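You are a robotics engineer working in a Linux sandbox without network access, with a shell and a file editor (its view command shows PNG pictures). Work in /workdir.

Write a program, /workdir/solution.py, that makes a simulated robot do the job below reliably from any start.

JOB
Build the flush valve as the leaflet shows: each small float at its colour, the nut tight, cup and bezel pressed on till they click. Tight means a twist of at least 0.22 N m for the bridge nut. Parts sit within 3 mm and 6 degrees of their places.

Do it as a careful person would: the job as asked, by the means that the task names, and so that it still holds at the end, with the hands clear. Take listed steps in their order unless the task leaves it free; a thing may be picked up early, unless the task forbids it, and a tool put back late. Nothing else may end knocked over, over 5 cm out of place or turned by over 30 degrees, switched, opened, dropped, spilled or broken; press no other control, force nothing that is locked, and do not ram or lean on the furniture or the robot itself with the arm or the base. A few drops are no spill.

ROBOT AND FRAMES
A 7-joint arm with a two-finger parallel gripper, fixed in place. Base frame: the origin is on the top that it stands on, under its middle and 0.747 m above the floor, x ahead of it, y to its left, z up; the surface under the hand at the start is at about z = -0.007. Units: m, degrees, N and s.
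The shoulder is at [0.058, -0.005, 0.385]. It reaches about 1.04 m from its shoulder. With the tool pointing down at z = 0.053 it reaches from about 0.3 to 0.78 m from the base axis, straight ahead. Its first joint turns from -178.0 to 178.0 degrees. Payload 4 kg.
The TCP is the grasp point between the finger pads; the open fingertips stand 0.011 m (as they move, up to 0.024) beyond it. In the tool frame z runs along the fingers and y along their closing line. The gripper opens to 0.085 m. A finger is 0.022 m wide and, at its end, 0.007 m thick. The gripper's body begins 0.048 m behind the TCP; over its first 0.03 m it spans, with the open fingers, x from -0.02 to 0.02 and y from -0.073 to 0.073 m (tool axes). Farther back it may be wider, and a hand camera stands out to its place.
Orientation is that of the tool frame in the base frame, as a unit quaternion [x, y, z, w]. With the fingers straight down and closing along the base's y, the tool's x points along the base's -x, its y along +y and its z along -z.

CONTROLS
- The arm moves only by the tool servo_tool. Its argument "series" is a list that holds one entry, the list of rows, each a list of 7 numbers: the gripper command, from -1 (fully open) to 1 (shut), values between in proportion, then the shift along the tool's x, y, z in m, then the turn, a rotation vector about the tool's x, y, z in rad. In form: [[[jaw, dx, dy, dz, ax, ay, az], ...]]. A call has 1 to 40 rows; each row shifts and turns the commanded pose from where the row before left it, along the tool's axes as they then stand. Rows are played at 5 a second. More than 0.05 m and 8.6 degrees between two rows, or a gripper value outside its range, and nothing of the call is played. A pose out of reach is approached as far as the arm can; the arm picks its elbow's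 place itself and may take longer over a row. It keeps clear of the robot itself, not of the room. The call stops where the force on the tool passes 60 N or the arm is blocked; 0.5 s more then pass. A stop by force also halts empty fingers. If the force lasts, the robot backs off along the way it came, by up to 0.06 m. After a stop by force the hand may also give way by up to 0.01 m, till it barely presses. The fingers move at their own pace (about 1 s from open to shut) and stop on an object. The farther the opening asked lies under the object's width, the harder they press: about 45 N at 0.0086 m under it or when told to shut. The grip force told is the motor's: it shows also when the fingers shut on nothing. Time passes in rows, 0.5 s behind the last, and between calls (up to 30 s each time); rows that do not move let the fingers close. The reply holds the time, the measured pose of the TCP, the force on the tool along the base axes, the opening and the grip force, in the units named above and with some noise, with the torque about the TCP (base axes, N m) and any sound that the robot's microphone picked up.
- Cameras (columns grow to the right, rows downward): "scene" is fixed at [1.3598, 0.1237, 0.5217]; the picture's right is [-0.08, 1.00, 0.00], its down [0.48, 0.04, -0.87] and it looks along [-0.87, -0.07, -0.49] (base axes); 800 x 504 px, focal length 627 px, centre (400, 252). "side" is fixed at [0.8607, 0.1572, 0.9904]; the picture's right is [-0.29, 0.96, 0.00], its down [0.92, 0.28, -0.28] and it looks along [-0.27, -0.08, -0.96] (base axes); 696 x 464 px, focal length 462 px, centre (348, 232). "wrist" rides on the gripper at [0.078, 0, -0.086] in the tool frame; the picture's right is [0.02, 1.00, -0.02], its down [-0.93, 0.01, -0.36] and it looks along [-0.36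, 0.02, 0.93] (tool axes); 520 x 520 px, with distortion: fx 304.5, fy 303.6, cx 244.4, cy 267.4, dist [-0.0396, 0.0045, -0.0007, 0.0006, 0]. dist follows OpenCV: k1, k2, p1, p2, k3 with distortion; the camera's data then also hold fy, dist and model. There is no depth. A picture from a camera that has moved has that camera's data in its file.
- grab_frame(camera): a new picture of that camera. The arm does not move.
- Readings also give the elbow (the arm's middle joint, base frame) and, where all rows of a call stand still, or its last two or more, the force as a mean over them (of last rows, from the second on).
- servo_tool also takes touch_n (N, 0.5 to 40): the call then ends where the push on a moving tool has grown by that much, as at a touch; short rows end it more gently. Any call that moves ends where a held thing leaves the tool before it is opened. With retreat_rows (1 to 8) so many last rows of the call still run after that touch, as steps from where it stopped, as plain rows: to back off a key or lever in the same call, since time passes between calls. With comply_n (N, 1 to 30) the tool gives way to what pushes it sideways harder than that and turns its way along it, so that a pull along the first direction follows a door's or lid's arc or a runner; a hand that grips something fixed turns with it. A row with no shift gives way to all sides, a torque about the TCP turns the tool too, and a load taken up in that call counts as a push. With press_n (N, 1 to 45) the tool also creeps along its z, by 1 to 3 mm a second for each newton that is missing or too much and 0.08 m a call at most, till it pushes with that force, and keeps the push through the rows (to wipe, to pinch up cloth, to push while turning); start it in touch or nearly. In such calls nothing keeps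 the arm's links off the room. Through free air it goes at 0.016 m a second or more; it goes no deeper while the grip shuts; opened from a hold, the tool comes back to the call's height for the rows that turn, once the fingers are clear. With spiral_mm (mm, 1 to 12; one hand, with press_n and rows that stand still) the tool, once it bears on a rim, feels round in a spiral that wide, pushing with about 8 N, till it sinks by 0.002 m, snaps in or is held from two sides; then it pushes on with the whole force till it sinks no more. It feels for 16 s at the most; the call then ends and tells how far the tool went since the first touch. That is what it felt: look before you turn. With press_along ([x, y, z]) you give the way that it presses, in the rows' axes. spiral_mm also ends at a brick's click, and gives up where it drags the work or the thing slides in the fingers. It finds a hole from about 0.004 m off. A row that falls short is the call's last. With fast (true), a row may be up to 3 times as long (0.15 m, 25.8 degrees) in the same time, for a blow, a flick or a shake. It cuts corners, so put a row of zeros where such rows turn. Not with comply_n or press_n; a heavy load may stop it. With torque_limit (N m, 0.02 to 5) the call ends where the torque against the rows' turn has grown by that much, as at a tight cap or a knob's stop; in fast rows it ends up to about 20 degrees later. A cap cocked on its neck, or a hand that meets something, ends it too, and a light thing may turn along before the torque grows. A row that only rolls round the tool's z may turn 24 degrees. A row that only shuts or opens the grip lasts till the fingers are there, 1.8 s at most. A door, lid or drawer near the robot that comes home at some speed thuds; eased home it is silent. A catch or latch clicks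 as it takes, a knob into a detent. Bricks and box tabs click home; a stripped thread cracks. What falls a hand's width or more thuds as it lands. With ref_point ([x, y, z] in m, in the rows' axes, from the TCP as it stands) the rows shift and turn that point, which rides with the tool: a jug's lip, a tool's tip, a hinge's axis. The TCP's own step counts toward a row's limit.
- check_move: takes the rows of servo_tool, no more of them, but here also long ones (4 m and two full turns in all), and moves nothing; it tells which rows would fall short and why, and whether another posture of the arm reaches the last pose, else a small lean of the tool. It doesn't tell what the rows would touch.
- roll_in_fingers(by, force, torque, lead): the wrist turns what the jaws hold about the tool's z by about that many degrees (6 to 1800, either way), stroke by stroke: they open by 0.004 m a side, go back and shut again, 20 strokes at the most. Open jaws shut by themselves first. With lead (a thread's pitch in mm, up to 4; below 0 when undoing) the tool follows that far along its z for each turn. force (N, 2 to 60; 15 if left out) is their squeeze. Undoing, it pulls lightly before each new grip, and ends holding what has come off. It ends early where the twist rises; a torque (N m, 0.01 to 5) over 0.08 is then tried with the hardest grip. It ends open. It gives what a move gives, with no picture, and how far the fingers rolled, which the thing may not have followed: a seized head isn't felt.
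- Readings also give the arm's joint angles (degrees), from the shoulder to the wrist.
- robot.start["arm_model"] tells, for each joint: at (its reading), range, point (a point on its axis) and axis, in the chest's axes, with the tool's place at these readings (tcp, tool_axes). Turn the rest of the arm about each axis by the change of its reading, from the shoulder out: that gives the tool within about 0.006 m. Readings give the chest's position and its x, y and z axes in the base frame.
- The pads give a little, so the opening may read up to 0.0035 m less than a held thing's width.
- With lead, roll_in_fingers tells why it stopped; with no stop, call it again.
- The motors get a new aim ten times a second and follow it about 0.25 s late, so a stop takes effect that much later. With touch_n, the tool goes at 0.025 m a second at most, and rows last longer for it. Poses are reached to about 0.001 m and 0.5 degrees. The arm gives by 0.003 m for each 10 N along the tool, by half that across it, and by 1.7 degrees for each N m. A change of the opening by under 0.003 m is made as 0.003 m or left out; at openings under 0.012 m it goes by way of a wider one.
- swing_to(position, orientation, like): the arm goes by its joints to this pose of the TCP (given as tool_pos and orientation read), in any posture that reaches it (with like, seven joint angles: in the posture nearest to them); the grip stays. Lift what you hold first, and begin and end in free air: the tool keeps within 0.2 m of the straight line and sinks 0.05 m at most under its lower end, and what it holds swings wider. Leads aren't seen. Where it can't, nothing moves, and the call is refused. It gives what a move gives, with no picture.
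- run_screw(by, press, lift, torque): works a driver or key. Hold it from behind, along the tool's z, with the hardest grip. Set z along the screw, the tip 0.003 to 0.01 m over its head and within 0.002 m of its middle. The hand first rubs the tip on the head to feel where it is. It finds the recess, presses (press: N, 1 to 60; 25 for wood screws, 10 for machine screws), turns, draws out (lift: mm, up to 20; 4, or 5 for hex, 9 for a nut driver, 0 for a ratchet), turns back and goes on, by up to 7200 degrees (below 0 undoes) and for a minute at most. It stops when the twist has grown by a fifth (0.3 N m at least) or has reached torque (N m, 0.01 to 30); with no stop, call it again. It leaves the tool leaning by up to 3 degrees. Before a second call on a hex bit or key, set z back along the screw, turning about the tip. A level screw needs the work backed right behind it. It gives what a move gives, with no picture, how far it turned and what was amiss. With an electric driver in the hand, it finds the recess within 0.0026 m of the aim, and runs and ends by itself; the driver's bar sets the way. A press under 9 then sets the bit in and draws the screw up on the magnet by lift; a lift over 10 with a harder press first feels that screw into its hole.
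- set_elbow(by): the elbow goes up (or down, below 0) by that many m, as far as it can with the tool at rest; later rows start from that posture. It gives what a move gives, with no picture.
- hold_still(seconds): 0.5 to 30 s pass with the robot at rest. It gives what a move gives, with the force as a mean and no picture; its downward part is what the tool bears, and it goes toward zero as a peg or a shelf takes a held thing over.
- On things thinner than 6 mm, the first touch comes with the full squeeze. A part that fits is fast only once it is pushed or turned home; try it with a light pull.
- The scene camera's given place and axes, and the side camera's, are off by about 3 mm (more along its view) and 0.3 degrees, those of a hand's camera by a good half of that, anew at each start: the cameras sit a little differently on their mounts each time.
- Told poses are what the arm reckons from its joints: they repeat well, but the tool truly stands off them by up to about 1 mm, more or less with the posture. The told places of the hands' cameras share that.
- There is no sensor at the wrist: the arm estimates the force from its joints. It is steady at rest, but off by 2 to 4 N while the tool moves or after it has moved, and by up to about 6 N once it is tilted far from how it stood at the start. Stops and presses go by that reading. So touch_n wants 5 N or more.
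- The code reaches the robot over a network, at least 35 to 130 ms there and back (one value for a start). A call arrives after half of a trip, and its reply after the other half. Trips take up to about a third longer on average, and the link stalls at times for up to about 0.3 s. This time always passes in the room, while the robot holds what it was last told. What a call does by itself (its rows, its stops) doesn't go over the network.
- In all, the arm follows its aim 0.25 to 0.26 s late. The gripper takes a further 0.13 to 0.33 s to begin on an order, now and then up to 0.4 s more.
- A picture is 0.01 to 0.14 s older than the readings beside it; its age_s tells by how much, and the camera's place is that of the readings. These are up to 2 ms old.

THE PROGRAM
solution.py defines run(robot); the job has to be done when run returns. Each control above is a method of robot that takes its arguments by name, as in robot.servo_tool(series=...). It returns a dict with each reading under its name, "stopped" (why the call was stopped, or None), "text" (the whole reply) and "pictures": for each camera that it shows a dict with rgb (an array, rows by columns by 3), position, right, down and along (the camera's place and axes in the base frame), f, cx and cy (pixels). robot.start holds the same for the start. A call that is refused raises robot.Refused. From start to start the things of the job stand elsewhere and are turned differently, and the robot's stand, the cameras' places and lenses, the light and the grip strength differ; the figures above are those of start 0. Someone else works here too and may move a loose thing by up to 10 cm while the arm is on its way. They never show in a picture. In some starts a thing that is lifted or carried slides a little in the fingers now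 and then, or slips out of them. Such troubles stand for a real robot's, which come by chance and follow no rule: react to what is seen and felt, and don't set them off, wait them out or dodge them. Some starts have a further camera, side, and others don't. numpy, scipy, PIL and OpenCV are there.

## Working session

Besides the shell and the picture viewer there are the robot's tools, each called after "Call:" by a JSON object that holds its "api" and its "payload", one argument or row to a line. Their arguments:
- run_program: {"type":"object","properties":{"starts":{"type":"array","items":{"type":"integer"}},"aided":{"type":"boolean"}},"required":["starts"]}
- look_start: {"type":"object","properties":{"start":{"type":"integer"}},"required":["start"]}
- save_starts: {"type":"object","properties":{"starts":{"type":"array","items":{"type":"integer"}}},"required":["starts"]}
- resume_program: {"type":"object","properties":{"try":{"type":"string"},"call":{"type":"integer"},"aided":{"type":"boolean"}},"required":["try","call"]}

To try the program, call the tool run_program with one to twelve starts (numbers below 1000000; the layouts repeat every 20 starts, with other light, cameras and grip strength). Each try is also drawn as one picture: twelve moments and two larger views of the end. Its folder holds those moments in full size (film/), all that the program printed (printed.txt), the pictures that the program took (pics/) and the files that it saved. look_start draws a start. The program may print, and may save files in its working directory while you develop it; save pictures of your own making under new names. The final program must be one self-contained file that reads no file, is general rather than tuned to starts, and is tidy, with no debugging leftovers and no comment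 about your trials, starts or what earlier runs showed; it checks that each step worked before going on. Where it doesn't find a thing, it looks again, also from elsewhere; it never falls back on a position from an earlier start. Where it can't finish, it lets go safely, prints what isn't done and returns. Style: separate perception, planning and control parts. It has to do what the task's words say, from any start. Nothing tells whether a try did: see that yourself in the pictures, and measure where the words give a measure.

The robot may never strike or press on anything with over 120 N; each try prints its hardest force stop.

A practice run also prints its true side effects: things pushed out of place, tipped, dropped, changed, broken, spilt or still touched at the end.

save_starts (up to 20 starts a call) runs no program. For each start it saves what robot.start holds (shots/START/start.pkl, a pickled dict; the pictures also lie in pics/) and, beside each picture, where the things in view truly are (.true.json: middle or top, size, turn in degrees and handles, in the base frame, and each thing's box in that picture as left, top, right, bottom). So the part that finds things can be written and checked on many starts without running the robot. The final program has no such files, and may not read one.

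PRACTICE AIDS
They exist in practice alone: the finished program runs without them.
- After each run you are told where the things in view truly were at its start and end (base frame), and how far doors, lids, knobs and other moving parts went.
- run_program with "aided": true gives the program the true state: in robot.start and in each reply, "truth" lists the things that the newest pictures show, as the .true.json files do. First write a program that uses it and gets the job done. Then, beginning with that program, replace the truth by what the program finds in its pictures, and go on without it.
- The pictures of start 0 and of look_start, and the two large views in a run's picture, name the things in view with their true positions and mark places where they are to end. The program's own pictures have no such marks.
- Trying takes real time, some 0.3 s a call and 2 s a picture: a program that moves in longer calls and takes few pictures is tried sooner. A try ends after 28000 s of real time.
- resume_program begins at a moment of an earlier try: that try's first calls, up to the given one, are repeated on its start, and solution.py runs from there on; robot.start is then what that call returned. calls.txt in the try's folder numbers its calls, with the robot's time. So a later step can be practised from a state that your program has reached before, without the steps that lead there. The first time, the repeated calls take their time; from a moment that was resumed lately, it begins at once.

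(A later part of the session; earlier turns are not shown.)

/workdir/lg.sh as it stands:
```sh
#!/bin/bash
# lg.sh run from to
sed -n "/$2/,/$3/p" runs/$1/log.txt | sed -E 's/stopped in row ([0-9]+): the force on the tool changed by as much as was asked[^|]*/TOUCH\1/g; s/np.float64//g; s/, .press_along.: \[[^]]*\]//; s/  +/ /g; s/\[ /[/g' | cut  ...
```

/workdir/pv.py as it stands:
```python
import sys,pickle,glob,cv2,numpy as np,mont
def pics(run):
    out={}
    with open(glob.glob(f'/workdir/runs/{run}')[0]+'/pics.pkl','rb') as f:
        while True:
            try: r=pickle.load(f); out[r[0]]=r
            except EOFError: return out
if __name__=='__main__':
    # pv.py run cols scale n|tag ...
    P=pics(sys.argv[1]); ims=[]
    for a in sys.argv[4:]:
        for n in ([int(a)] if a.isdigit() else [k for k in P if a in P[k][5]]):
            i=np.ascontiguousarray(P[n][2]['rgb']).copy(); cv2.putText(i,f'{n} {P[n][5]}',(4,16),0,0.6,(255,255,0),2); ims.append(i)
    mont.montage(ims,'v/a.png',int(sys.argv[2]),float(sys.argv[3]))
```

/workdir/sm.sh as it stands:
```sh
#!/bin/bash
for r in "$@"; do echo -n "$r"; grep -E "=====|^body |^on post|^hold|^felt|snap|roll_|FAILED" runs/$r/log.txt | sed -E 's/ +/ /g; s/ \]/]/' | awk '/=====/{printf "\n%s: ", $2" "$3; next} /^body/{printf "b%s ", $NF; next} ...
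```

Call:
{"api": "run_program", "payload": {
  "starts": [2,3,4,5],
  "aided": true
}}

```text
start 2: the program ran to its end; ended at 910 s after 497 calls; force stops 0; side effects: none; picture: runs/014_start2/film.png
truly, at the start (base frame, m): flush valve body middle [0.524, 0.109, 0.086], turned 11.0 degrees; valve seal middle [0.815, -0.041, 0.009], turned 149.0 degrees; valve piston middle [0.742, 0.0, 0.016], turned -156.0 degrees; main float middle [0.765, -0.102, 0.023], turned -89.0 degrees; long float stop middle [0.713, -0.089, 0.026], turned -81.0 degrees; half flush float middle [0.654, -0.146, 0.017], turned -52.0 degrees; short float stop middle [0.656, -0.032, 0.013], turned 159.0 degrees; full flush float middle [0.713, -0.16, 0.017], turned 150.0 degrees; valve bridge middle [0.286, 0.228, 0.007], turned -51.0 degrees; ring button middle [0.435, 0.237, 0.016], turned -131.0 degrees; centre button middle [0.463, 0.292, 0.02], turned 100.0 degrees; bridge nut middle [0.362, 0.221, 0.01], turned 12.0 degrees; button cup middle [0.312, 0.303, 0.018], turned 137.0 degrees; button bezel middle [0.404, 0.356, 0.01], turned 4.0 degrees; flush valve leaflet middle [0.325, -0.126, 0.131], turned 140.0 degrees; float tray middle [0.73, -0.085, 0.004], turned 149.0 degrees
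truly, at the end (base frame, m): flush valve body middle [0.524, 0.109, 0.086], turned 11.0 degrees; valve seal middle [0.524, 0.11, 0.038], turned 117.0 degrees; valve piston middle [0.525, 0.11, 0.059], turned -56.0 degrees; main float middle [0.524, 0.108, 0.093], turned -48.0 degrees; long float stop middle [0.473, 0.098, 0.055], turned -39.0 degrees; half flush float middle [0.473, 0.098, 0.094], turned -101.0 degrees; short float stop middle [0.576, 0.119, 0.042], turned 73.0 degrees; full flush float middle [0.576, 0.119, 0.067], turned 159.0 degrees; valve bridge middle [0.524, 0.109, 0.13], turned -169.0 degrees; ring button middle [0.525, 0.108, 0.191], turned -76.0 degrees; centre button middle [0.525, 0.109, 0.195], turned 83.0 degrees; bridge nut middle [0.524, 0.109, 0.142], turned 124.0 degrees; button cup middle [0.524, 0.109, 0.177], turned 74.0 degrees; button bezel middle [0.524, 0.109, 0.188], turned 1.0 degrees; flush valve leaflet middle [0.325, -0.126, 0.131], turned 140.0 degrees
button bezel: the arm was stopped (stopped in row 3: the held thing left the tool; the commanded pose is now the measured one) #485; trying again
The flush valve is built.

start 3: the program ran to its end; ended at 201 s after 81 calls; force stops 0; side effects: none; picture: runs/014_start3/film.png
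truly, at the start (base frame, m): flush valve body middle [0.4, 0.458, 0.085], turned 97.0 degrees; valve seal middle [0.645, 0.591, 0.01], turned -176.0 degrees; valve piston middle [0.567, 0.573, 0.016], turned 63.0 degrees; main float middle [0.669, 0.493, 0.023], turned -37.0 degrees; long float stop middle [0.076, 0.566, 0.026], turned -124.0 degrees; half flush float middle [0.576, 0.398, 0.017], turned -72.0 degrees; short float stop middle [0.519, 0.481, 0.013], turned -49.0 degrees; full flush float middle [0.65, 0.427, 0.017], turned 122.0 degrees; valve bridge middle [0.128, 0.37, 0.008], turned -159.0 degrees; ring button middle [0.099, 0.514, 0.016], turned 45.0 degrees; centre button middle [0.58, 0.465, 0.02], turned 178.0 degrees; bridge nut middle [0.133, 0.456, 0.01], turned -18.0 degrees; button cup middle [0.066, 0.409, 0.018], turned -89.0 degrees; button bezel middle [0.011, 0.485, 0.011], turned 155.0 degrees; flush valve leaflet middle [0.4, 0.159, 0.132], turned 177.0 degrees; spray bottle middle [0.762, -0.193, 0.244], turned -167.0 degrees
truly, at the end (base frame, m): flush valve body middle [0.4, 0.458, 0.085], turned 97.0 degrees; valve seal middle [0.605, 0.517, 0.01], turned -95.0 degrees; valve piston middle [0.567, 0.573, 0.016], turned 63.0 degrees; main float middle [0.669, 0.493, 0.023], turned -37.0 degrees; long float stop middle [0.076, 0.566, 0.026], turned -124.0 degrees; half flush float middle [0.576, 0.398, 0.017], turned -72.0 degrees; short float stop middle [0.519, 0.481, 0.013], turned -49.0 degrees; full flush float middle [0.65, 0.427, 0.017], turned 122.0 degrees; valve bridge middle [0.128, 0.37, 0.008], turned -159.0 degrees; ring button middle [0.099, 0.514, 0.016], turned 45.0 degrees; centre button middle [0.58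, 0.465, 0.02], turned 178.0 degrees; bridge nut middle [0.133, 0.456, 0.01], turned -18.0 degrees; button cup middle [0.066, 0.409, 0.018], turned -89.0 degrees; button bezel middle [0.011, 0.485, 0.011], turned 155.0 degrees; flush valve leaflet middle [0.4, 0.159, 0.132], turned 177.0 degrees
truly, parts that move: clothes peg jaw turns from 0 (shut) to 21 (open) degrees: -0 at the start, -0 to -0 on the way, -0 at the end
valve seal: it slipped out of the fingers #36; trying again
HEARD thud 68
valve seal: it slipped out of the fingers #71; trying again
valve seal: there is no room for the hand #80; trying again
valve seal: there is no room for the hand #80; trying again
valve seal: there is no room for the hand #80; trying again
valve seal: there is no room for the hand #80; trying again
valve seal: there is no room for the hand #80; trying again
valve seal: there is no room for the hand #80; trying again
valve seal: there is no room for the hand #80; trying again
Stopped: there is no room for the hand #80. Not done: valve seal, valve piston, main float, short float stop, long float stop, full flush float, half flush float, valve bridge, bridge nut, button cup, ring button, centre button, button bezel.

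start 4: the program ran to its end; ended at 945 s after 532 calls; force stops 0; side effects: none; picture: runs/014_start4/film.png
truly, at the start (base frame, m): flush valve body middle [0.504, 0.08, 0.08], turned 78.0 degrees; valve seal middle [0.794, -0.049, 0.009], turned 147.0 degrees; valve piston middle [0.726, 0.013, 0.015], turned 174.0 degrees; main float middle [0.262, 0.245, 0.022], turned 121.0 degrees; long float stop middle [0.664, -0.098, 0.025], turned -112.0 degrees; half flush float middle [0.596, -0.147, 0.016], turned 36.0 degrees; short float stop middle [0.66, -0.023, 0.012], turned 111.0 degrees; full flush float middle [0.667, -0.199, 0.016], turned -73.0 degrees; valve bridge middle [0.254, 0.172, 0.007], turned -44.0 degrees; ring button middle [0.372, 0.257, 0.015], turned -176.0 degrees; centre button middle [0.383, 0.309, 0.019], turned 26.0 degrees; bridge nut middle [0.311, 0.209, 0.009], turned 92.0 degrees; button cup middle [0.747, -0.102, 0.017], turned 23.0 degrees; button bezel middle [0.322, 0.32, 0.01], turned -130.0 degrees; button tray middle [0.316, 0.258, 0.004], turned 138.0 degrees
truly, at the end (base frame, m): flush valve body middle [0.504, 0.08, 0.08], turned 78.0 degrees; valve seal middle [0.504, 0.08, 0.036], turned 165.0 degrees; valve piston middle [0.505, 0.081, 0.055], turned -136.0 degrees; main float middle [0.504, 0.08, 0.087], turned 63.0 degrees; long float stop middle [0.494, 0.032, 0.052], turned -36.0 degrees; half flush float middle [0.494, 0.033, 0.088], turned 159.0 degrees; short float stop middle [0.514, 0.128, 0.039], turned 54.0 degrees; full flush float middle [0.515, 0.128, 0.063], turned 155.0 degrees; valve bridge middle [0.505, 0.08, 0.122], turned -102.0 degrees; ring button middle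 [0.504, 0.08, 0.179], turned 36.0 degrees; centre button middle [0.504, 0.08, 0.183], turned -15.0 degrees; bridge nut middle [0.504, 0.08, 0.133], turned -98.0 degrees; button cup middle [0.504, 0.08, 0.166], turned 102.0 degrees; button bezel middle [0.504, 0.08, 0.176], turned -171.0 degrees; flush valve leaflet middle [0.343, -0.183, 0.131], turned 145.0 degrees; float tray middle [0.704, -0.099, 0.004], turned 147.0 degrees
valve piston: it slipped out of the fingers #60; trying again
button cup: the arm was stopped (stopped in row 3: the held thing left the tool; the commanded pose is now the measured one) #376; trying again
SWING 439
button bezel: the arm was stopped (stopped in row 3: the held thing left the tool; the commanded pose is now the measured one) #502; trying again
button bezel: the arm was stopped (stopped in row 3: the held thing left the tool; the commanded pose is now the measured one) #508; trying again
button bezel: the arm was stopped (stopped in row 3: the held thing left the tool; the commanded pose is now the measured one) #514; trying again
button bezel: the arm was stopped (stopped in row 2: the held thing left the tool; the commanded pose is now the measured one) #520; trying again
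The flush valve is built.

start 5: the program ran to its end; ended at 941 s after 560 calls; force stops 0; side effects: none; picture: runs/014_start5/film.png
truly, at the start (base frame, m): flush valve body middle [0.564, -0.108, 0.072], turned -13.0 degrees; valve seal middle [0.84, -0.308, 0.004], turned 126.0 degrees; valve piston middle [0.771, -0.352, 0.01], turned 150.0 degrees; main float middle [0.349, 0.103, 0.017], turned 162.0 degrees; long float stop middle [0.505, 0.161, 0.02], turned 27.0 degrees; half flush float middle [0.635, -0.321, 0.011], turned 170.0 degrees; short float stop middle [0.715, -0.275, 0.008], turned 147.0 degrees; full flush float middle [0.708, -0.405, 0.011], turned -144.0 degrees; valve bridge middle [0.312, 0.041, 0.003], turned 135.0 degrees; ring button middle [0.457, 0.114, 0.01], turned -51.0 degrees; centre button middle [0.675, -0.321, 0.014], turned 39.0 degrees; bridge nut middle [0.433, 0.026, 0.005], turned 174.0 degrees; button cup middle [0.762, -0.226, 0.012], turned -49.0 degrees; button bezel middle [0.399, 0.198, 0.005], turned 110.0 degrees; button tray middle [0.396, 0.108, 0.0], turned 138.0 degrees; flush valve leaflet middle [0.309, -0.221, 0.127], turned 132.0 degrees
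truly, at the end (base frame, m): flush valve body middle [0.564, -0.108, 0.072], turned -14.0 degrees; valve seal middle [0.564, -0.109, 0.03], turned -159.0 degrees; valve piston middle [0.563, -0.108, 0.048], turned -178.0 degrees; main float middle [0.564, -0.108, 0.079], turned -152.0 degrees; long float stop middle [0.519, -0.096, 0.046], turned -51.0 degrees; half flush float middle [0.519, -0.097, 0.08], turned 171.0 degrees; short float stop middle [0.609, -0.12, 0.034], turned 126.0 degrees; full flush float middle [0.609, -0.119, 0.056], turned -126.0 degrees; valve bridge middle [0.564, -0.108, 0.112], turned 166.0 degrees; ring button middle [0.563, -0.108, 0.166], turned -170.0 degrees; centre button middle [0.563, -0.108, 0.17], turned 104.0 degrees; bridge nut middle [0.564, -0.108, 0.122], turned 5.0 degrees; button cup middle [0.564, -0.108, 0.153], turned 12.0 degrees; button bezel middle [0.564, -0.108, 0.163], turned 94.0 degrees; flush valve leaflet middle [0.309, -0.221, 0.127], turned 132.0 degrees
button cup: the arm was stopped (stopped in row 3: the held thing left the tool; the commanded pose is now the measured one) #356; trying again
button cup: the arm was stopped (stopped in row 2: the held thing left the tool; the commanded pose is now the measured one) #362; trying again
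button bezel: the arm was stopped (stopped in row 3: the held thing left the tool; the commanded pose is now the measured one) #548; trying again
The flush valve is built.
```

```bash
cd /workdir; ./sm.sh 014_start2 014_start4 014_start5; ./lg.sh 014_start3 "===== valve seal" "#80" 170 | grep -v "servo p" 
```

```text
014_start2b.73 b.84 
valve seal: h.70/.67 b.83 h.67/.67 b.84 b.84 h.66/.67 b.82 [T 164.6] [T 38.4] b.86 b.86 P.63(-.13] .1) 
valve piston: h.69/.84SLID b.91 h.73/.84 b.90 b.91 h.69/.84 b.87 [T 164.9] [T 45.] b.90 b.91 P.73(-.05] .1) 
main float: h.82/.89 b.92 h.81/.89 b.93 b.91 h.87/.89 b.91 [T 164.5] [T 84.1] b.90 b.89 P.84(.09] .1) 
short float: h.85/.92 b.92 h.76/.92 b.91 b.92 h.73/.92 b.91 [T 137.2] [T 74.9] b.90 b.90 P.81(-.06] .0) 
long float: h.79/.71 b.88 h.73/.71 b.92 b.90 h.74/.71 b.89 [T 136.9] [F 31.8] b.85 b.87 P.80(-.03] .0) 
full flush: h.99/.99 b.91 h.99/.99 b.89 b.90 h.96/.99 b.90 [T 137.5] [T 75.2] b.91 b.88 P.88(.3] .1) 
half flush: h.98/.88 b.84 h.95/.88 b.89 b.89 h.97/.88 b.86 [T 137.2] [F 77.9] b.88 b.89 P.92(-.24] .3) 
valve bridge: h.97/.83 b.80 h.84/.83 b.79 b.83 h.94/.83 b.78 [T 164.6] [F 122.1] b.83 b.84 P.88(-.13] .2) 
bridge nut: h.85/.93 b.85 h.87/.93 b.78 b.84 h.89/.93 b.83 [T 165.1] [F 136.2] b.86 b.87 P.67(4.92] .1) b.80 ROLL ROLL b.77 b.79 P.83(-.05] .1) 
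button cup: h.76/.70 b.82 h.81/.70 b.77 b.80 h.78/.70 b.79 [T 164.9] [T 157.] b.74 b.77 P.86(.81] .1) b.89 SNAP press_n=35 b.73 b.74 P.81(.33] .5) 
ring button: h.84/.61 b.84 h.90/.61 b.74 b.80 h.75/.61 b.80 [T 183.] [T 175.5] b.79 b.80 P.74(-1.47] .1) 
centre button: h.79/.75 b.86 h.86/.75SLID b.70 b.79 h.66/.75 b.81 [T 195.4] [T 182.9] b.78 b.80 P.87(-.9] .0) 
button bezel: h.71/.83 b.84 h.69/.83 b.71 b.78 h.69/.83SLID b.81 [T 195.6] [F 185.1] h.57/.83 b.81 [T 182.] [T 175.6] b.70 b.79 P.80(.5] .2) b.91 SNAP press_n=25 FAIL b.93 b.67 b.78 P.70(-1.26] .3) 
014_start4b.82 b.82 
valve seal: h.76/.73 b.90 h.80/.73 b.94 b.91 h.77/.73 b.91 [T 164.5] [T 72.1] b.95 b.90 P.68(-.44] .0) 
valve piston: FAIL h.88/.86 b.94 h.81/.86 b.95 b.92 h.85/.86 b.92 [T 164.2] [T 74.6] b.96 b.93 P.76(-.51] .1) 
main float: h.97/.90 b.89 h.97/.90 b.93 b.90 h.92/.90 b.89 [T 164.7] [T 7.1] b.92 b.90 P.71(-.07] .2) 
short float: h.86/.88 b.83 h.80/.88 b.94 b.82 h.91/.88 b.87 [T 136.] [F 31.2] b.91 b.87 P.76(.07] .0) 
long float: h.90/.90 b.92 h.87/.90 b.94 b.92 h.88/.90 b.92 [T 135.7] [F 31.1] b.87 b.86 P.74(-2.65] .8) 
full flush: h.96/.70 b.81 h.97/.70 b.91 b.86 h.91/.70 b.85 [T 137.] [F 51.6] b.90 b.77 P.92(-1.29] .1) 
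half flush: h.91/.82 b.90 h.89/.82 b.91 b.90 h.84/.82 b.91 [T 136.] [F 77.6] b.90 b.90 P.95(-1.13] .4) 
valve bridge: h.79/.83SLID b.83 h.77/.83 b.86 b.82 h.82/.83 b.80 [T 165.2] [T 118.5] b.66 b.63 P1.00(-1.71] .2) 
bridge nut: h.89/.88 b.85 h.90/.88 b.82 b.75 h.88/.88 b.74 [T 165.9] [T 135.5] b.90 b.76 P.78(3.6] .2) b.80 ROLL ROLL b.87 b.84 P.77(-.81] .1) 
button cup: h.83/.84 b.85 h.87/.84 b.90 b.74 h.81/.84 b.82 [T 164.3] [T 156.3] b.89 b.88 P.81(-.23] .4) b.82 SNAP press_n=25 FAIL b.80 b.78 b.72 P.80(-1.21] .1) 
ring button: h.90/.85 b.87 h.86/.85 b.72 b.81 h.85/.85 b.78 [T 182.9] [T 176.3] b.78 b.80 P.64(-2.3] .2) 
centre button: h.88/.64 b.85 h.81/.64 b.71 b.79 h.63/.64SLID b.83 [T 195.7] [T 183.2] b.80 b.81 P.95(-2.66] .0) 
button bezel: h.72/.82SLID b.83 h.77/.82 b.86 b.86 h.71/.82 b.85 [T 196.2] [T 175.2] b.86 b.83 P.71(-.36] .1) b.76 SNAP press_n=35 FAIL b.79 FAIL b.79 FAIL b.75 FAIL b.73 b.88 b.87 P.59(-1.96] 3.1) 
014_start5b.90 b.80 
valve seal: h.76/.78 b.86 h.78/.78 b.88 b.84 h.81/.78 b.83 [T 164.6] [F 66.] b.92 b.90 P.75(-.4] .1) 
valve piston: h.76/.80 b.91 h.76/.80 b.88 b.89 h.68/.80 b.88 [T 164.6] [T 7.4] b.90 b.89 P.76(-.05] .1) 
main float: h.90/.89 b.89 h.84/.89 b.89 b.88 h.88/.89 b.88 [T 163.8] [F 71.6] b.89 b.86 P.81(-.59] .2) 
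short float: h.68/.68 b.85 h.67/.68 b.90 b.89 h.61/.68 b.84 [T 136.9] [T 69.6] b.88 b.86 P.56(.2] .0) 
long float: h.76/.74 b.89 h.78/.74 b.90 b.88 h.76/.74 b.88 [T 137.1] [T 32.2] b.89 b.87 P.82(.01] .0) 
full flush: h.79/.89 b.93 h.79/.89 b.96 b.94 h.78/.89 b.89 [T 137.2] [T 91.5] b.87 b.86 P.85(-.59] .1) 
half flush: h.73/.85 b.83 h.81/.85 b.86 b.83 h.80/.85 b.84 [T 136.] [F 78.] b.84 b.81 P.94(-1.62] .2) 
valve bridge: h.98/1.00 b.92 h.97/1.00 b.85 b.85 h.96/1.00 b.82 [T 165.7] [T 121.6] b.77 b.79 P.89(-.56] .1) 
bridge nut: h.71/.84 b.80 h.81/.84 b.68 b.75 h.79/.84 b.77 [T 165.6] [F 138.4] b.71 b.71 P.78(4.96] .0) b.85 ROLL ROLL b.75 b.74 P.79(-.07] .1) 
button cup: h.81/.81 b.84 h.84/.81 b.77 b.79 h.80/.81 b.78 [T 165.] [T 157.7] b.77 b.77 P.80(.16] .2) b.89 SNAP press_n=25 FAIL b.89 FAIL b.92 b.81 b.78 P.81(-.23] .2) 
ring button: h.82/.81 b.72 h.82/.81 b.87 b.78 h.80/.81 b.76 [T 183.6] [T 175.7] b.79 b.79 P.79(-1.37] .0) 
centre button: h.93/.76 b.82 h.88/.76 b.66 b.74 h.89/.76 b.73 [T 196.1] [T 182.9] b.71 b.82 P.99(-1.32] .1) 
button bezel: h.71/.84SLID b.76 h.84/.84SLID b.84 b.80 h.71/.84SLID b.76 [T 195.5] [F 189.] h.53/.84SLID b.73 [F 189.1] h.67/.84SLID b.75 [F 19.2] h.67/.84 b.80 [F 19.2] h.69/.84 b.82 [T 187.9] [F 187.7] h.59/.84 b.79 [F 19.6] h.67/.84SLID b.79 [T 187.3] [F 185.8] h.67/.84SLID b.78 [F 186.] h.61/.84 b.73 [T 185.7] [T 171.8] b.85 b.82 P.78(-.06] .3) b.90 SNAP press_n=25 FAIL b.90 b.71 b.80 P.74(-.75] .4) 
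===== valve seal cpu 20
travel n=44 cost 4.3 tilt 38 gap 6 q [57. 71. 8. 51. 31. 32. -64.]
 #25 picture pick valve seal t=81
parts seen 2 known 13 missing [] []
 #27 picture pick valve seal t=83
parts seen 1 known 13 missing [] []
 #29 servo touch_n=9 p [637.8 588.5 34.2] e [-0.1 -0. 0.1] F [-1.2 -0.5 -1. ] Mz 0.14 w 49.3/0 
 #31 picture close_on valve seal t=87
travel n=30 cost 5.6 tilt 38 gap 0 q [95. 41. 24. 101. 38. 33. -102.]
 #35 picture put valve seal t=94
hold False sup 0.05/0.57 TRUE d[299.5 101.2 -187. ] tilt 0
 #36 hold_ seconds=2 p [336.7 488.2 223.2] e [-0.3 -1.2 0.3] F [0. 1.6 1.6] Mz -0.02 w 35.2/0 
FAILED it slipped out of the fingers
travel n=99 cost 0.9 tilt 10 gap 0 q [24. 59. -60. 81. 45. 63. 48.]
 #39 picture search valve seal t=105
travel n=103 cost 0.6 tilt 10 gap 0 q [50. 39. -20. 97. 29. 44. -72.]
 #41 picture search valve seal t=110
parts seen 2 known 12 missing ['valve seal'] []
travel n=83 cost 0.8 tilt 10 gap 0 q [19. 60. -61. 78. 44. 66. 56.]
 #43 picture search valve seal t=118
travel n=87 cost 0.3 tilt 20 gap 0 q [2. 57. -59. 92. 40. 47. 37.]
 #45 picture search valve seal t=120
parts seen 3 known 12 missing ['valve seal'] []
travel n=100 cost 0.6 tilt 0 gap 0 q [41. 55. -65. 93. 53. 68. 62.]
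 #47 picture search valve seal t=127
travel n=102 cost 0.9 tilt 0 gap 0 q [67. 34. -22. 103. 17. 46. -98.]
 #49 picture search valve seal t=134
parts seen 7 known 12 missing ['valve seal'] []
travel n=21 cost 1.0 tilt 20 gap 0 q [52. 63. -38. 56. 39. 51. -12.]
 #51 picture search valve seal t=140
travel n=31 cost 0.5 tilt 20 gap 0 q [39. 67. -46. 51. 37. 57. 19.]
 #53 picture search valve seal t=143
parts seen 0 known 12 missing ['valve seal'] []
travel n=41 cost 0.9 tilt 20 gap 0 q [50. 59. -14. 56. 33. 59. -72.]
 #55 picture search valve seal t=150
travel n=47 cost 0.5 tilt 20 gap 0 q [15. 59. -41. 69. 36. 45. 4.]
 #57 picture search valve seal t=153
parts seen 7 known 13 missing [] []
travel n=36 cost 4.3 tilt 38 gap 6 q [54. 71. 2. 50. 40. 34. -68.]
 #60 picture pick valve seal t=162
parts seen 2 known 13 missing [] []
 #62 picture pick valve seal t=164
parts seen 1 known 13 missing [] []
 #64 servo touch_n=9 p [636.7 589.4 34.7] e [-0.1 1.3 0.1] F [0.3 -0.3 -0.1] Mz 0.21 w 48.6/0 
 #66 picture close_on valve seal t=167
travel n=30 cost 6.3 tilt 38 gap 0 q [-10. 58. -71. 115. 59. 24. 9.]
 #70 picture put valve seal t=175
hold False sup 0.16/0.58 TRUE d[239.6 114.1 -186.6] tilt 180
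 #71 hold_ seconds=2 p [367.1 395.2 223.2] e [0.5 0.3 -0. ] F [0.2 0. -3.2] Mz -0.1 w 34.9/0 
FAILED it slipped out of the fingers
travel n=92 cost 0.6 tilt 10 gap 0 q [9. 54. -66. 103. 53. 53. 10.]
 #74 picture search valve seal t=182
travel n=97 cost 0.4 tilt 20 gap 0 q [-9. 61. -72. 104. 54. 49. 26.]
 #76 picture search valve seal t=185
parts seen 2 known 12 missing ['valve seal'] []
travel n=83 cost 0.6 tilt 10 gap 0 q [17. 66. -71. 76. 54. 72. 50.]
 #78 picture search valve seal t=190
travel n=87 cost 0.3 tilt 20 gap 0 q [-1. 64. -70. 91. 53. 54. 29.]
 #80 picture search valve seal t=193
```

```bash
cd /workdir && ./lg.sh 014_start4 "#366 " "#386 " 170; ./lg.sh 014_start4 "#52 " "#62 " 170;  python3 pv.py 014_start3 5 0.6 "valve seal"
```

```text
 #366 servo p [441.5 48.6 230.8] e [-0.6 0. -0.1] F [0.7 1.2 0.8] Mz 0.17 w 85.1/0 
 #367 picture withdraw button cup t=685
 #368 servo p [512.8 11.2 231. ] e [-0.4 -0.8 0.1] F [-0.7 1.9 -0.9] Mz 0.05 w 85.1/0 
 #369 picture withdraw button cup t=687
body 1 [-0.1 -0.4 -0.01] [-0.04 -0.01 -0. 0. ] sup 0.89
body 2 [-0.16 -0.34 -0.05] [-0.07 -0.01 0.01 -0. ] sup 0.88
on post button cup [-0.28 0.16 -0.23] lean 0.4 sup 0.81 TRUE d[0.9 0.7 0.2] tilt 0
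 #370 servo p [503.2 79. 229.2] e [0.1 -0.3 -0. ] F [0.5 -1.9 -0.4] Mz 0.06 w 85.1/0 
travel n=21 cost 0.3 tilt 0 gap 0 q [-9. 34. -29. 100. 21. 51. -14.]
 #371 picture fasten button cup t=691
body 1 [-0.18 0.41 -0.14] [0.21 0. 0.01 0. ] sup 0.82
 #372 servo p [503.2 79. 229.2] e [0.1 -0.3 -0. ] F [0.5 -1.9 -0.4] Mz 0.06 w 37.6/0 
 #373 servo touch_n=7 p [503.1 78.4 203.9] e [0. 0. 0.] F [-0.3 1.3 2.2] Mz 0.2 w 37.6/0 stopped in row 16: TOUCH; the commanded pose now lies on the row's line, as far a
 #374 servo press_n=15 p [503.7 78.7 203.7] e [0.6 0.3 -0.2] F [-4.6 0.8 15.8] Mz 0.24 w 38.0/2 
 #375 servo press_n=25 p [503. 79.2 203. ] e [-0.1 0.8 -0.9] F [-6.7 0.2 25.5] Mz 0.18 w 35.6/8 snap
 #376 servo p [503.5 77.8 217.5] e [0. 0. 0.] F [-0.5 0.6 -1.6] Mz -0.11 w 37.3/0 stopped in row 3: the held thing left the tool; the commanded pose is now the measured o
FAILED the arm was stopped (stopped in row 3: the held thing left the tool; the commanded pose is now the measured one)
 #377 servo p [502.9 80. 229.4] e [-0.2 0.7 0.2] F [0. 0.1 -1.3] Mz -0.05 w 37.3/0 
travel n=21 cost 0.1 tilt 0 gap 0 q [-9. 34. -28. 100. 20. 51. -13.]
 #378 picture fasten button cup t=704
body 1 [-0.12 0.78 -0.16] [0.23 0. 0.01 0. ] sup 0.80
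 #379 servo p [502.8 79.9 229.3] e [-0.3 0.6 0.1] F [0. 0.2 -1.3] Mz -0.05 w 37.3/0 
 #380 servo touch_n=7 p [502.1 79.7 203.1] e [0. 0. 0.] F [0.3 -0.1 1.8] Mz 0.12 w 37.3/0 stopped in row 16: TOUCH; the commanded pose now lies on the row's line, as far 
 #381 servo press_n=15 p [502.1 79.9 202.8] e [0. 0.2 -0.3] F [-3.7 -1.3 15.8] Mz 0.11 w 38.0/2 
 #382 servo p [502.6 79.7 224. ] e [0. 0. 0.] F [0.6 0. -1.4] Mz -0.02 w 37.3/0 
 #383 servo p [502.5 79.8 223.8] e [-0.1 0.1 -0.2] F [0.3 0. -1.5] Mz -0.02 w 85.1/0 
 #384 servo p [444.1 105.3 223.9] e [0.1 -0.1 -0.1] F [0.7 0. 0.1] Mz -0.04 w 85.1/0 
 #385 picture withdraw button cup t=716
 #386 servo p [464.7 27.8 223.5] e [0. -0.3 -0.5] F [0. 1.1 -0.2] Mz -0.03 w 85.1/0 
 #52 picture pick valve piston t=117
parts seen 1 known 12 missing [] []
 #53 servo p [724.7 6.7 58.7] e [0.2 -0.1 -0.4] F [-1.2 0.9 0.4] Mz -0.01 w 54.7/0 
 #54 picture pick valve piston t=119
parts seen 1 known 12 missing [] []
 #55 servo p [723.8 6.7 59. ] e [0. -0.7 -0.1] F [-0.4 0.4 -0.3] Mz 0.12 w 54.7/0 
 #56 servo touch_n=9 p [723.7 7.3 35.8] e [-0.1 -0.1 -0.7] F [-1.4 0.6 2.2] Mz 0.1 w 54.7/0 
 #57 servo p [723.7 7.1 36.1] e [-0.1 -0.3 -0.4] F [-1.4 0.7 2. ] Mz 0.14 w 42.5/39 
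 #58 picture close_on valve piston t=124
 #59 servo p [724.6 8. 115.5] e [0. 0. 0.] F [-0.9 -0.1 -0.6] Mz -0.08 w 31.7/0 stopped in row 7: the held thing left the tool; the commanded pose is now the measured one
 #60 hold_ seconds=2 p [724.5 7.9 115.4] e [-0.1 -0.1 -0.1] F [-0.9 -0.1 -0.5] Mz -0.07 w 35.6/0 
FAILED it slipped out of the fingers
 #61 servo p [709. 5.7 200.1] e [0.5 0.3 0.2] F [-0.6 0.4 0.3] Mz 0.08 w 35.6/0 
travel n=68 cost 0.5 tilt 10 gap 0 q [-18. 60. -37. 56. 24. 68. 65.]
 #62 servo p [709. 5.7 199.8] e [0.5 0.3 -0.1] F [-0.6 0.4 0.4] Mz 0.08 w 85.1/0 
```

View /workdir/v/a.png

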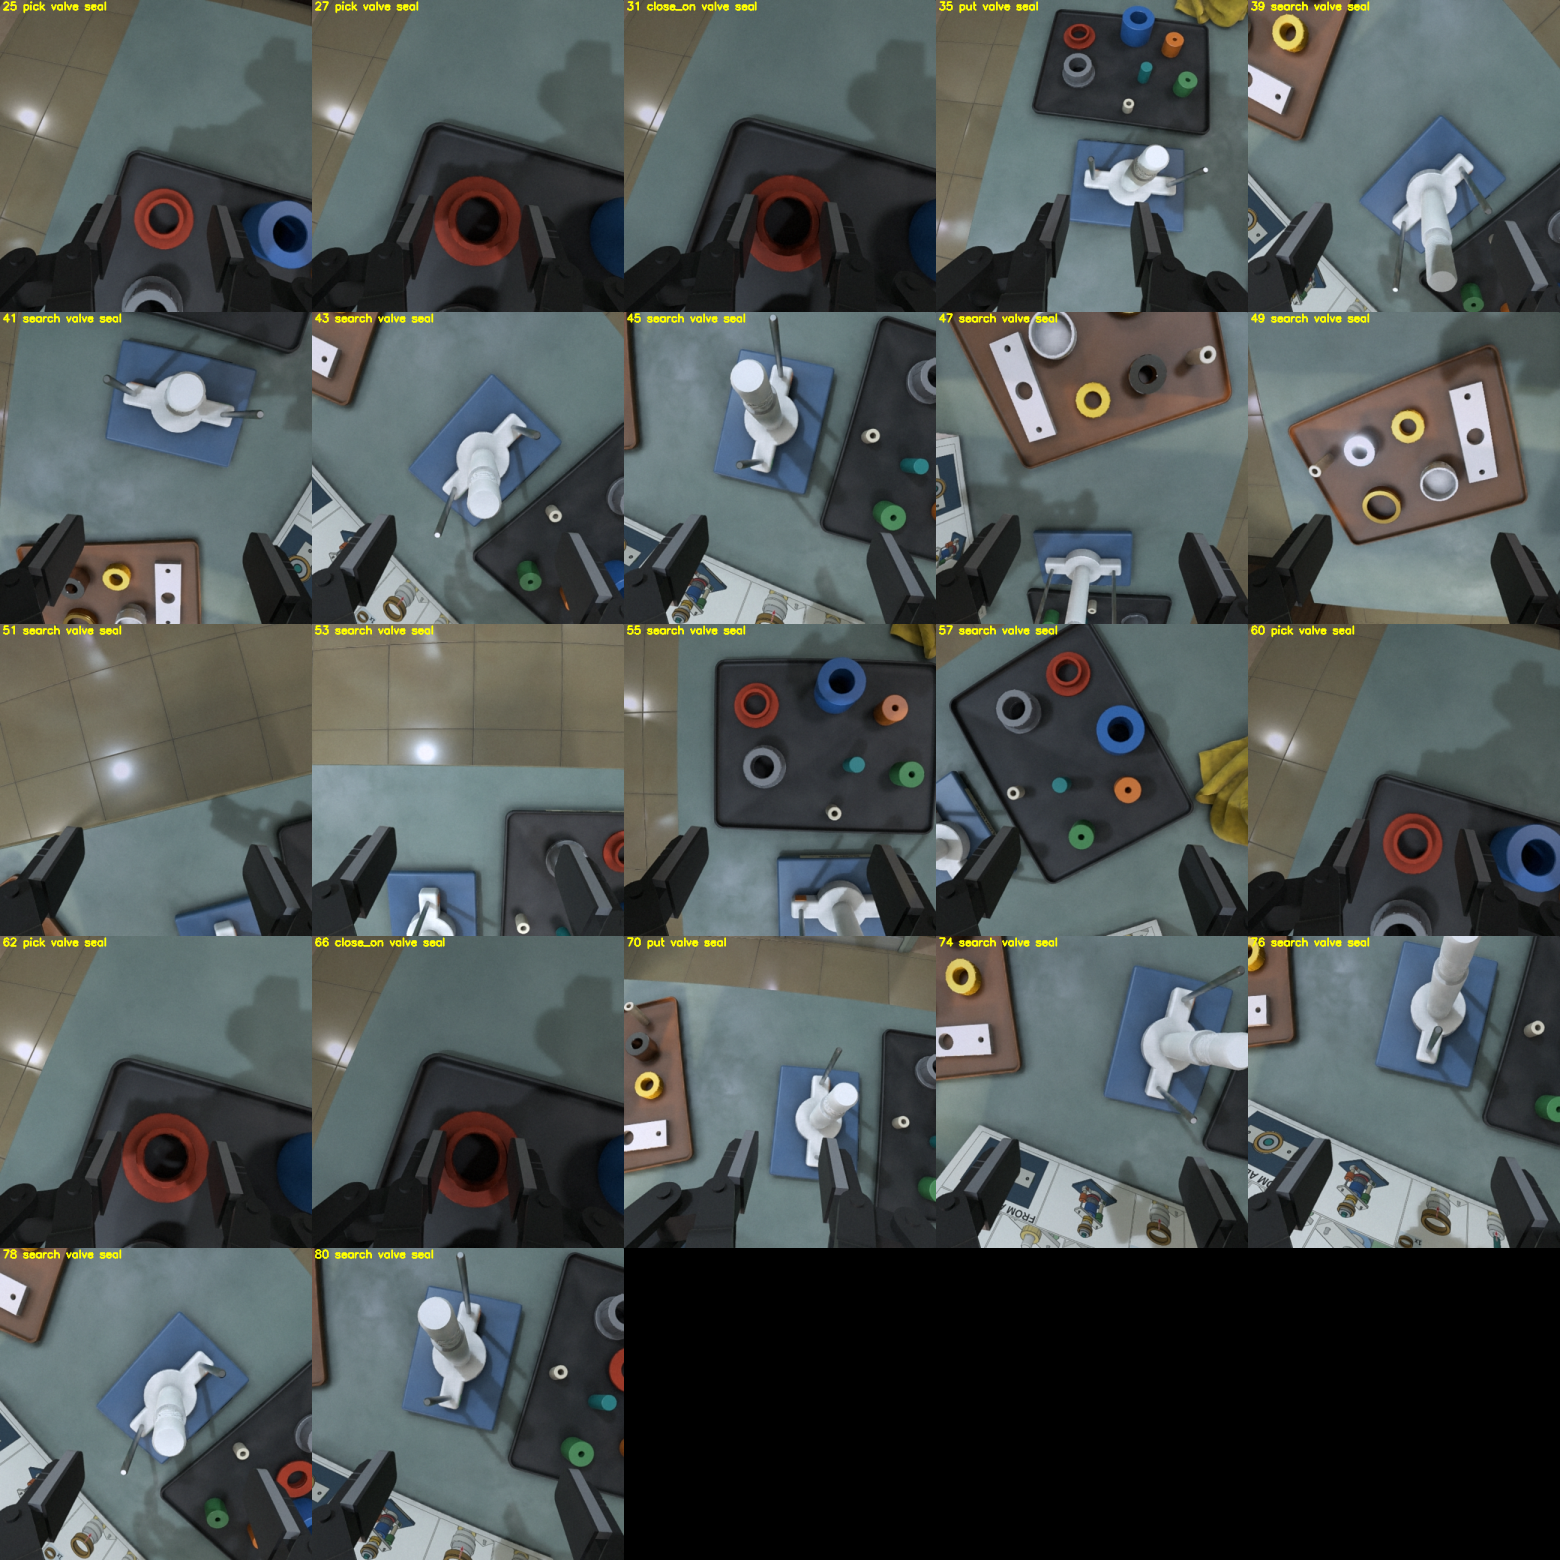

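```bash
cd /workdir && grep -E "#(30|32|33|34|65|67|68) " runs/014_start3/log.txt | sed -E 's/ +/ /g' | cut -c1-150; for r in 013_start1 013_start16 014_start2 014_start3 014_start4 014_start5; do grep "survey" runs/$r/log.txt | cut -c1-30; grep -B1 "picture close_on" runs/$r/log.txt | grep -o "w [0-9.]*/[0-9]*" | tr '\n' ' '; echo; done; for r in runs/010_start1[0-5] runs/009*; do grep -m1 -B1 "picture wrist shut" $r/log.txt | grep -o "w [0-9.]*/[0-9]*"; done
```

```text
 #30 servo p [637.8 588.5 34.6] e [-0.1 -0. 0.5] F [-1.9 -1.2 -0.6] Mz 0.16 w 35.5/1 
 #32 servo p [637.4 588.3 114.3] e [-0.5 -0.2 0.2] F [-0.8 -0.3 -0.1] Mz 0.16 w 35.2/0 
 #33 servo p [336.7 487.9 223. ] e [-0.3 -1.5 0.1] F [0. 1.7 1.7] Mz -0.03 w 35.2/0 
 #34 servo p [336.7 488.2 223.3] e [-0.3 -1.2 0.4] F [0.1 1.6 1.6] Mz -0.03 w 35.2/0 
 #65 servo p [636.9 589.2 35.2] e [0.1 1.1 0.6] F [-0.9 0.7 -0.6] Mz -0.09 w 35.2/0 
 #67 servo p [636.5 589.1 114.5] e [-0.3 1. -0.1] F [-1.2 -0.5 -0.6] Mz 0.1 w 35.2/0 
 #68 servo p [367. 395.1 223.3] e [0.4 0.2 0.1] F [ 0.5 0. -3. ] Mz -0.09 w 34.9/0 thud
survey scale 0.924 z 0.5 {'tub
w 31.6/0 w 40.0/27 w 46.7/23 w 14.5/31 w 14.8/31 w 26.7/24 w 27.5/31 w 35.1/31 w 30.4/1 w 27.5/0 w 29.6/0 w 29.6/0 w 29.6/0 w 29.6/0 w 29.9/0 w 30.4/1 w 28.4/0 w 36.0/24 
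survey scale 1.045 z -5.0 {'tu
w 35.7/2 w 45.9/33 w 54.3/32 w 16.8/33 w 15.9/25 w 31.2/32 w 30.9/24 w 39.6/32 
survey scale 1.042 z -2.1 {'tu
w 35.5/1 w 45.6/22 w 53.8/22 w 16.4/23 w 16.4/24 w 30.4/22 w 30.8/23 w 39.8/25 w 41.0/22 w 48.8/23 w 41.3/22 w 18.3/24 w 59.3/23 
survey scale 1.020 z -1.1 {'tu
w 35.5/1 w 35.2/0 
survey scale 0.972 z 0.6 {'tub
w 33.1/0 w 42.5/39 w 41.9/38 w 49.1/35 w 15.7/40 w 15.7/39 w 28.4/39 w 28.8/38 w 37.3/39 w 38.0/39 w 46.4/38 w 38.9/38 w 17.3/40 w 55.6/39 
survey scale 0.921 z -4.0 {'tu
w 31.6/1 w 39.2/20 w 47.2/22 w 14.4/25 w 14.8/22 w 27.6/23 w 27.6/24 w 35.2/26 w 36.4/22 w 43.6/22 w 37.2/23 w 16.4/22 w 52.0/23 
```

```bash
cd /workdir && sed -n 27,32p runs/014_start3/calls.txt | cut -c1-150; cat > solution.py <<'E'
import numpy as np, cv2
def run(robot):
    ims=[]
    def go(w, rows=[[0]*6]):
        r=robot.servo_tool(series=[[[1-2*w/85,*x] for x in rows]]); print(w, r['gripper_width'], r['finger_force'], r['stopped'])
        ims.append(robot.grab_frame(camera='wrist')['pictures']['wrist']['rgb'][260:480,165:385])
    for w in (34.7,31.6,28.5,25.4,31.6):
        go(w)
    go(31.6,[[-0.003,0,-0.004,0,0,0]]*4)
    go(34.7)
    go(34.7)
    cv2.imwrite('s.png',cv2.resize(np.vstack([np.hstack(ims[:4]),np.hstack(ims[4:])])[...,::-1],None,fx=1.6,fy=1.6))
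E
```

```text
27 82.9 s grab_frame
28 84.2 s servo_tool
29 85.5 s servo_tool
30 86.7 s servo_tool
31 86.7 s grab_frame
32 88.7 s servo_tool
```

Call:
{"api": "resume_program", "payload": {
  "try": "014_start3",
  "call": 29
}}

```text
start 3: the program ran to its end; ended at 95 s after 16 calls; force stops 0; side effects: none; picture: runs/015_start3/film.png
truly, at the start (base frame, m): flush valve body middle [0.4, 0.458, 0.085], turned 97.0 degrees; valve seal middle [0.645, 0.591, 0.01], turned -176.0 degrees; valve piston middle [0.567, 0.573, 0.016], turned 63.0 degrees; main float middle [0.669, 0.493, 0.023], turned -37.0 degrees; long float stop middle [0.076, 0.566, 0.026], turned -124.0 degrees; half flush float middle [0.576, 0.398, 0.017], turned -72.0 degrees; short float stop middle [0.519, 0.481, 0.013], turned -49.0 degrees; full flush float middle [0.65, 0.427, 0.017], turned 122.0 degrees; valve bridge middle [0.128, 0.37, 0.008], turned -159.0 degrees; ring button middle [0.099, 0.514, 0.016], turned 45.0 degrees; centre button middle [0.58, 0.465, 0.02], turned 178.0 degrees; bridge nut middle [0.133, 0.456, 0.01], turned -18.0 degrees; button cup middle [0.066, 0.409, 0.018], turned -89.0 degrees; button bezel middle [0.011, 0.485, 0.011], turned 155.0 degrees; flush valve leaflet middle [0.4, 0.159, 0.132], turned 177.0 degrees; spray bottle middle [0.762, -0.193, 0.244], turned -167.0 degrees
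truly, at the end (base frame, m): flush valve body middle [0.4, 0.458, 0.085], turned 97.0 degrees; valve seal middle [0.628, 0.587, 0.01], turned -173.0 degrees; valve piston middle [0.567, 0.573, 0.016], turned 63.0 degrees; main float middle [0.669, 0.493, 0.023], turned -37.0 degrees; long float stop middle [0.076, 0.566, 0.026], turned -124.0 degrees; half flush float middle [0.576, 0.398, 0.017], turned -72.0 degrees; short float stop middle [0.519, 0.481, 0.013], turned -49.0 degrees; full flush float middle [0.65, 0.427, 0.017], turned 122.0 degrees; valve bridge middle [0.128, 0.37, 0.008], turned -159.0 degrees; ring button middle [0.099, 0.514, 0.016], turned 45.0 degrees; centre button middle [0.58, 0.465, 0.02], turned 178.0 degrees; bridge nut middle [0.133, 0.456, 0.01], turned -18.0 degrees; button cup middle [0.066, 0.409, 0.018], turned -89.0 degrees; button bezel middle [0.011, 0.485, 0.011], turned 155.0 degrees; float tray middle [0.6, 0.498, 0.005], turned -176.0 degrees; yellow t-shirt middle [0.831, 0.334, 0.031], its own corners (two of the hem, then the upper outer ends) [[0.752, 0.323, 0.001], [0.823, 0.337, 0.0], [0.887, 0.239, 0.0], [0.77, 0.406, 0.0]], the middle of its top edge [0.916, 0.318, 0.004], 20% lying open
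truly, parts that move: clothes peg jaw turns from 0 (shut) to 21 (open) degrees: -0 at the start, -0 to -0 on the way, -0 at the end
34.7 0.0355 0.3 None
31.6 0.0317 3.8 None
28.5 0.0285 4.4 None
25.4 0.0256 3.5 None
31.6 0.032 0.7 None
31.6 0.032 0.5 None
34.7 0.0352 0.1 None
34.7 0.0352 0.0 None
```

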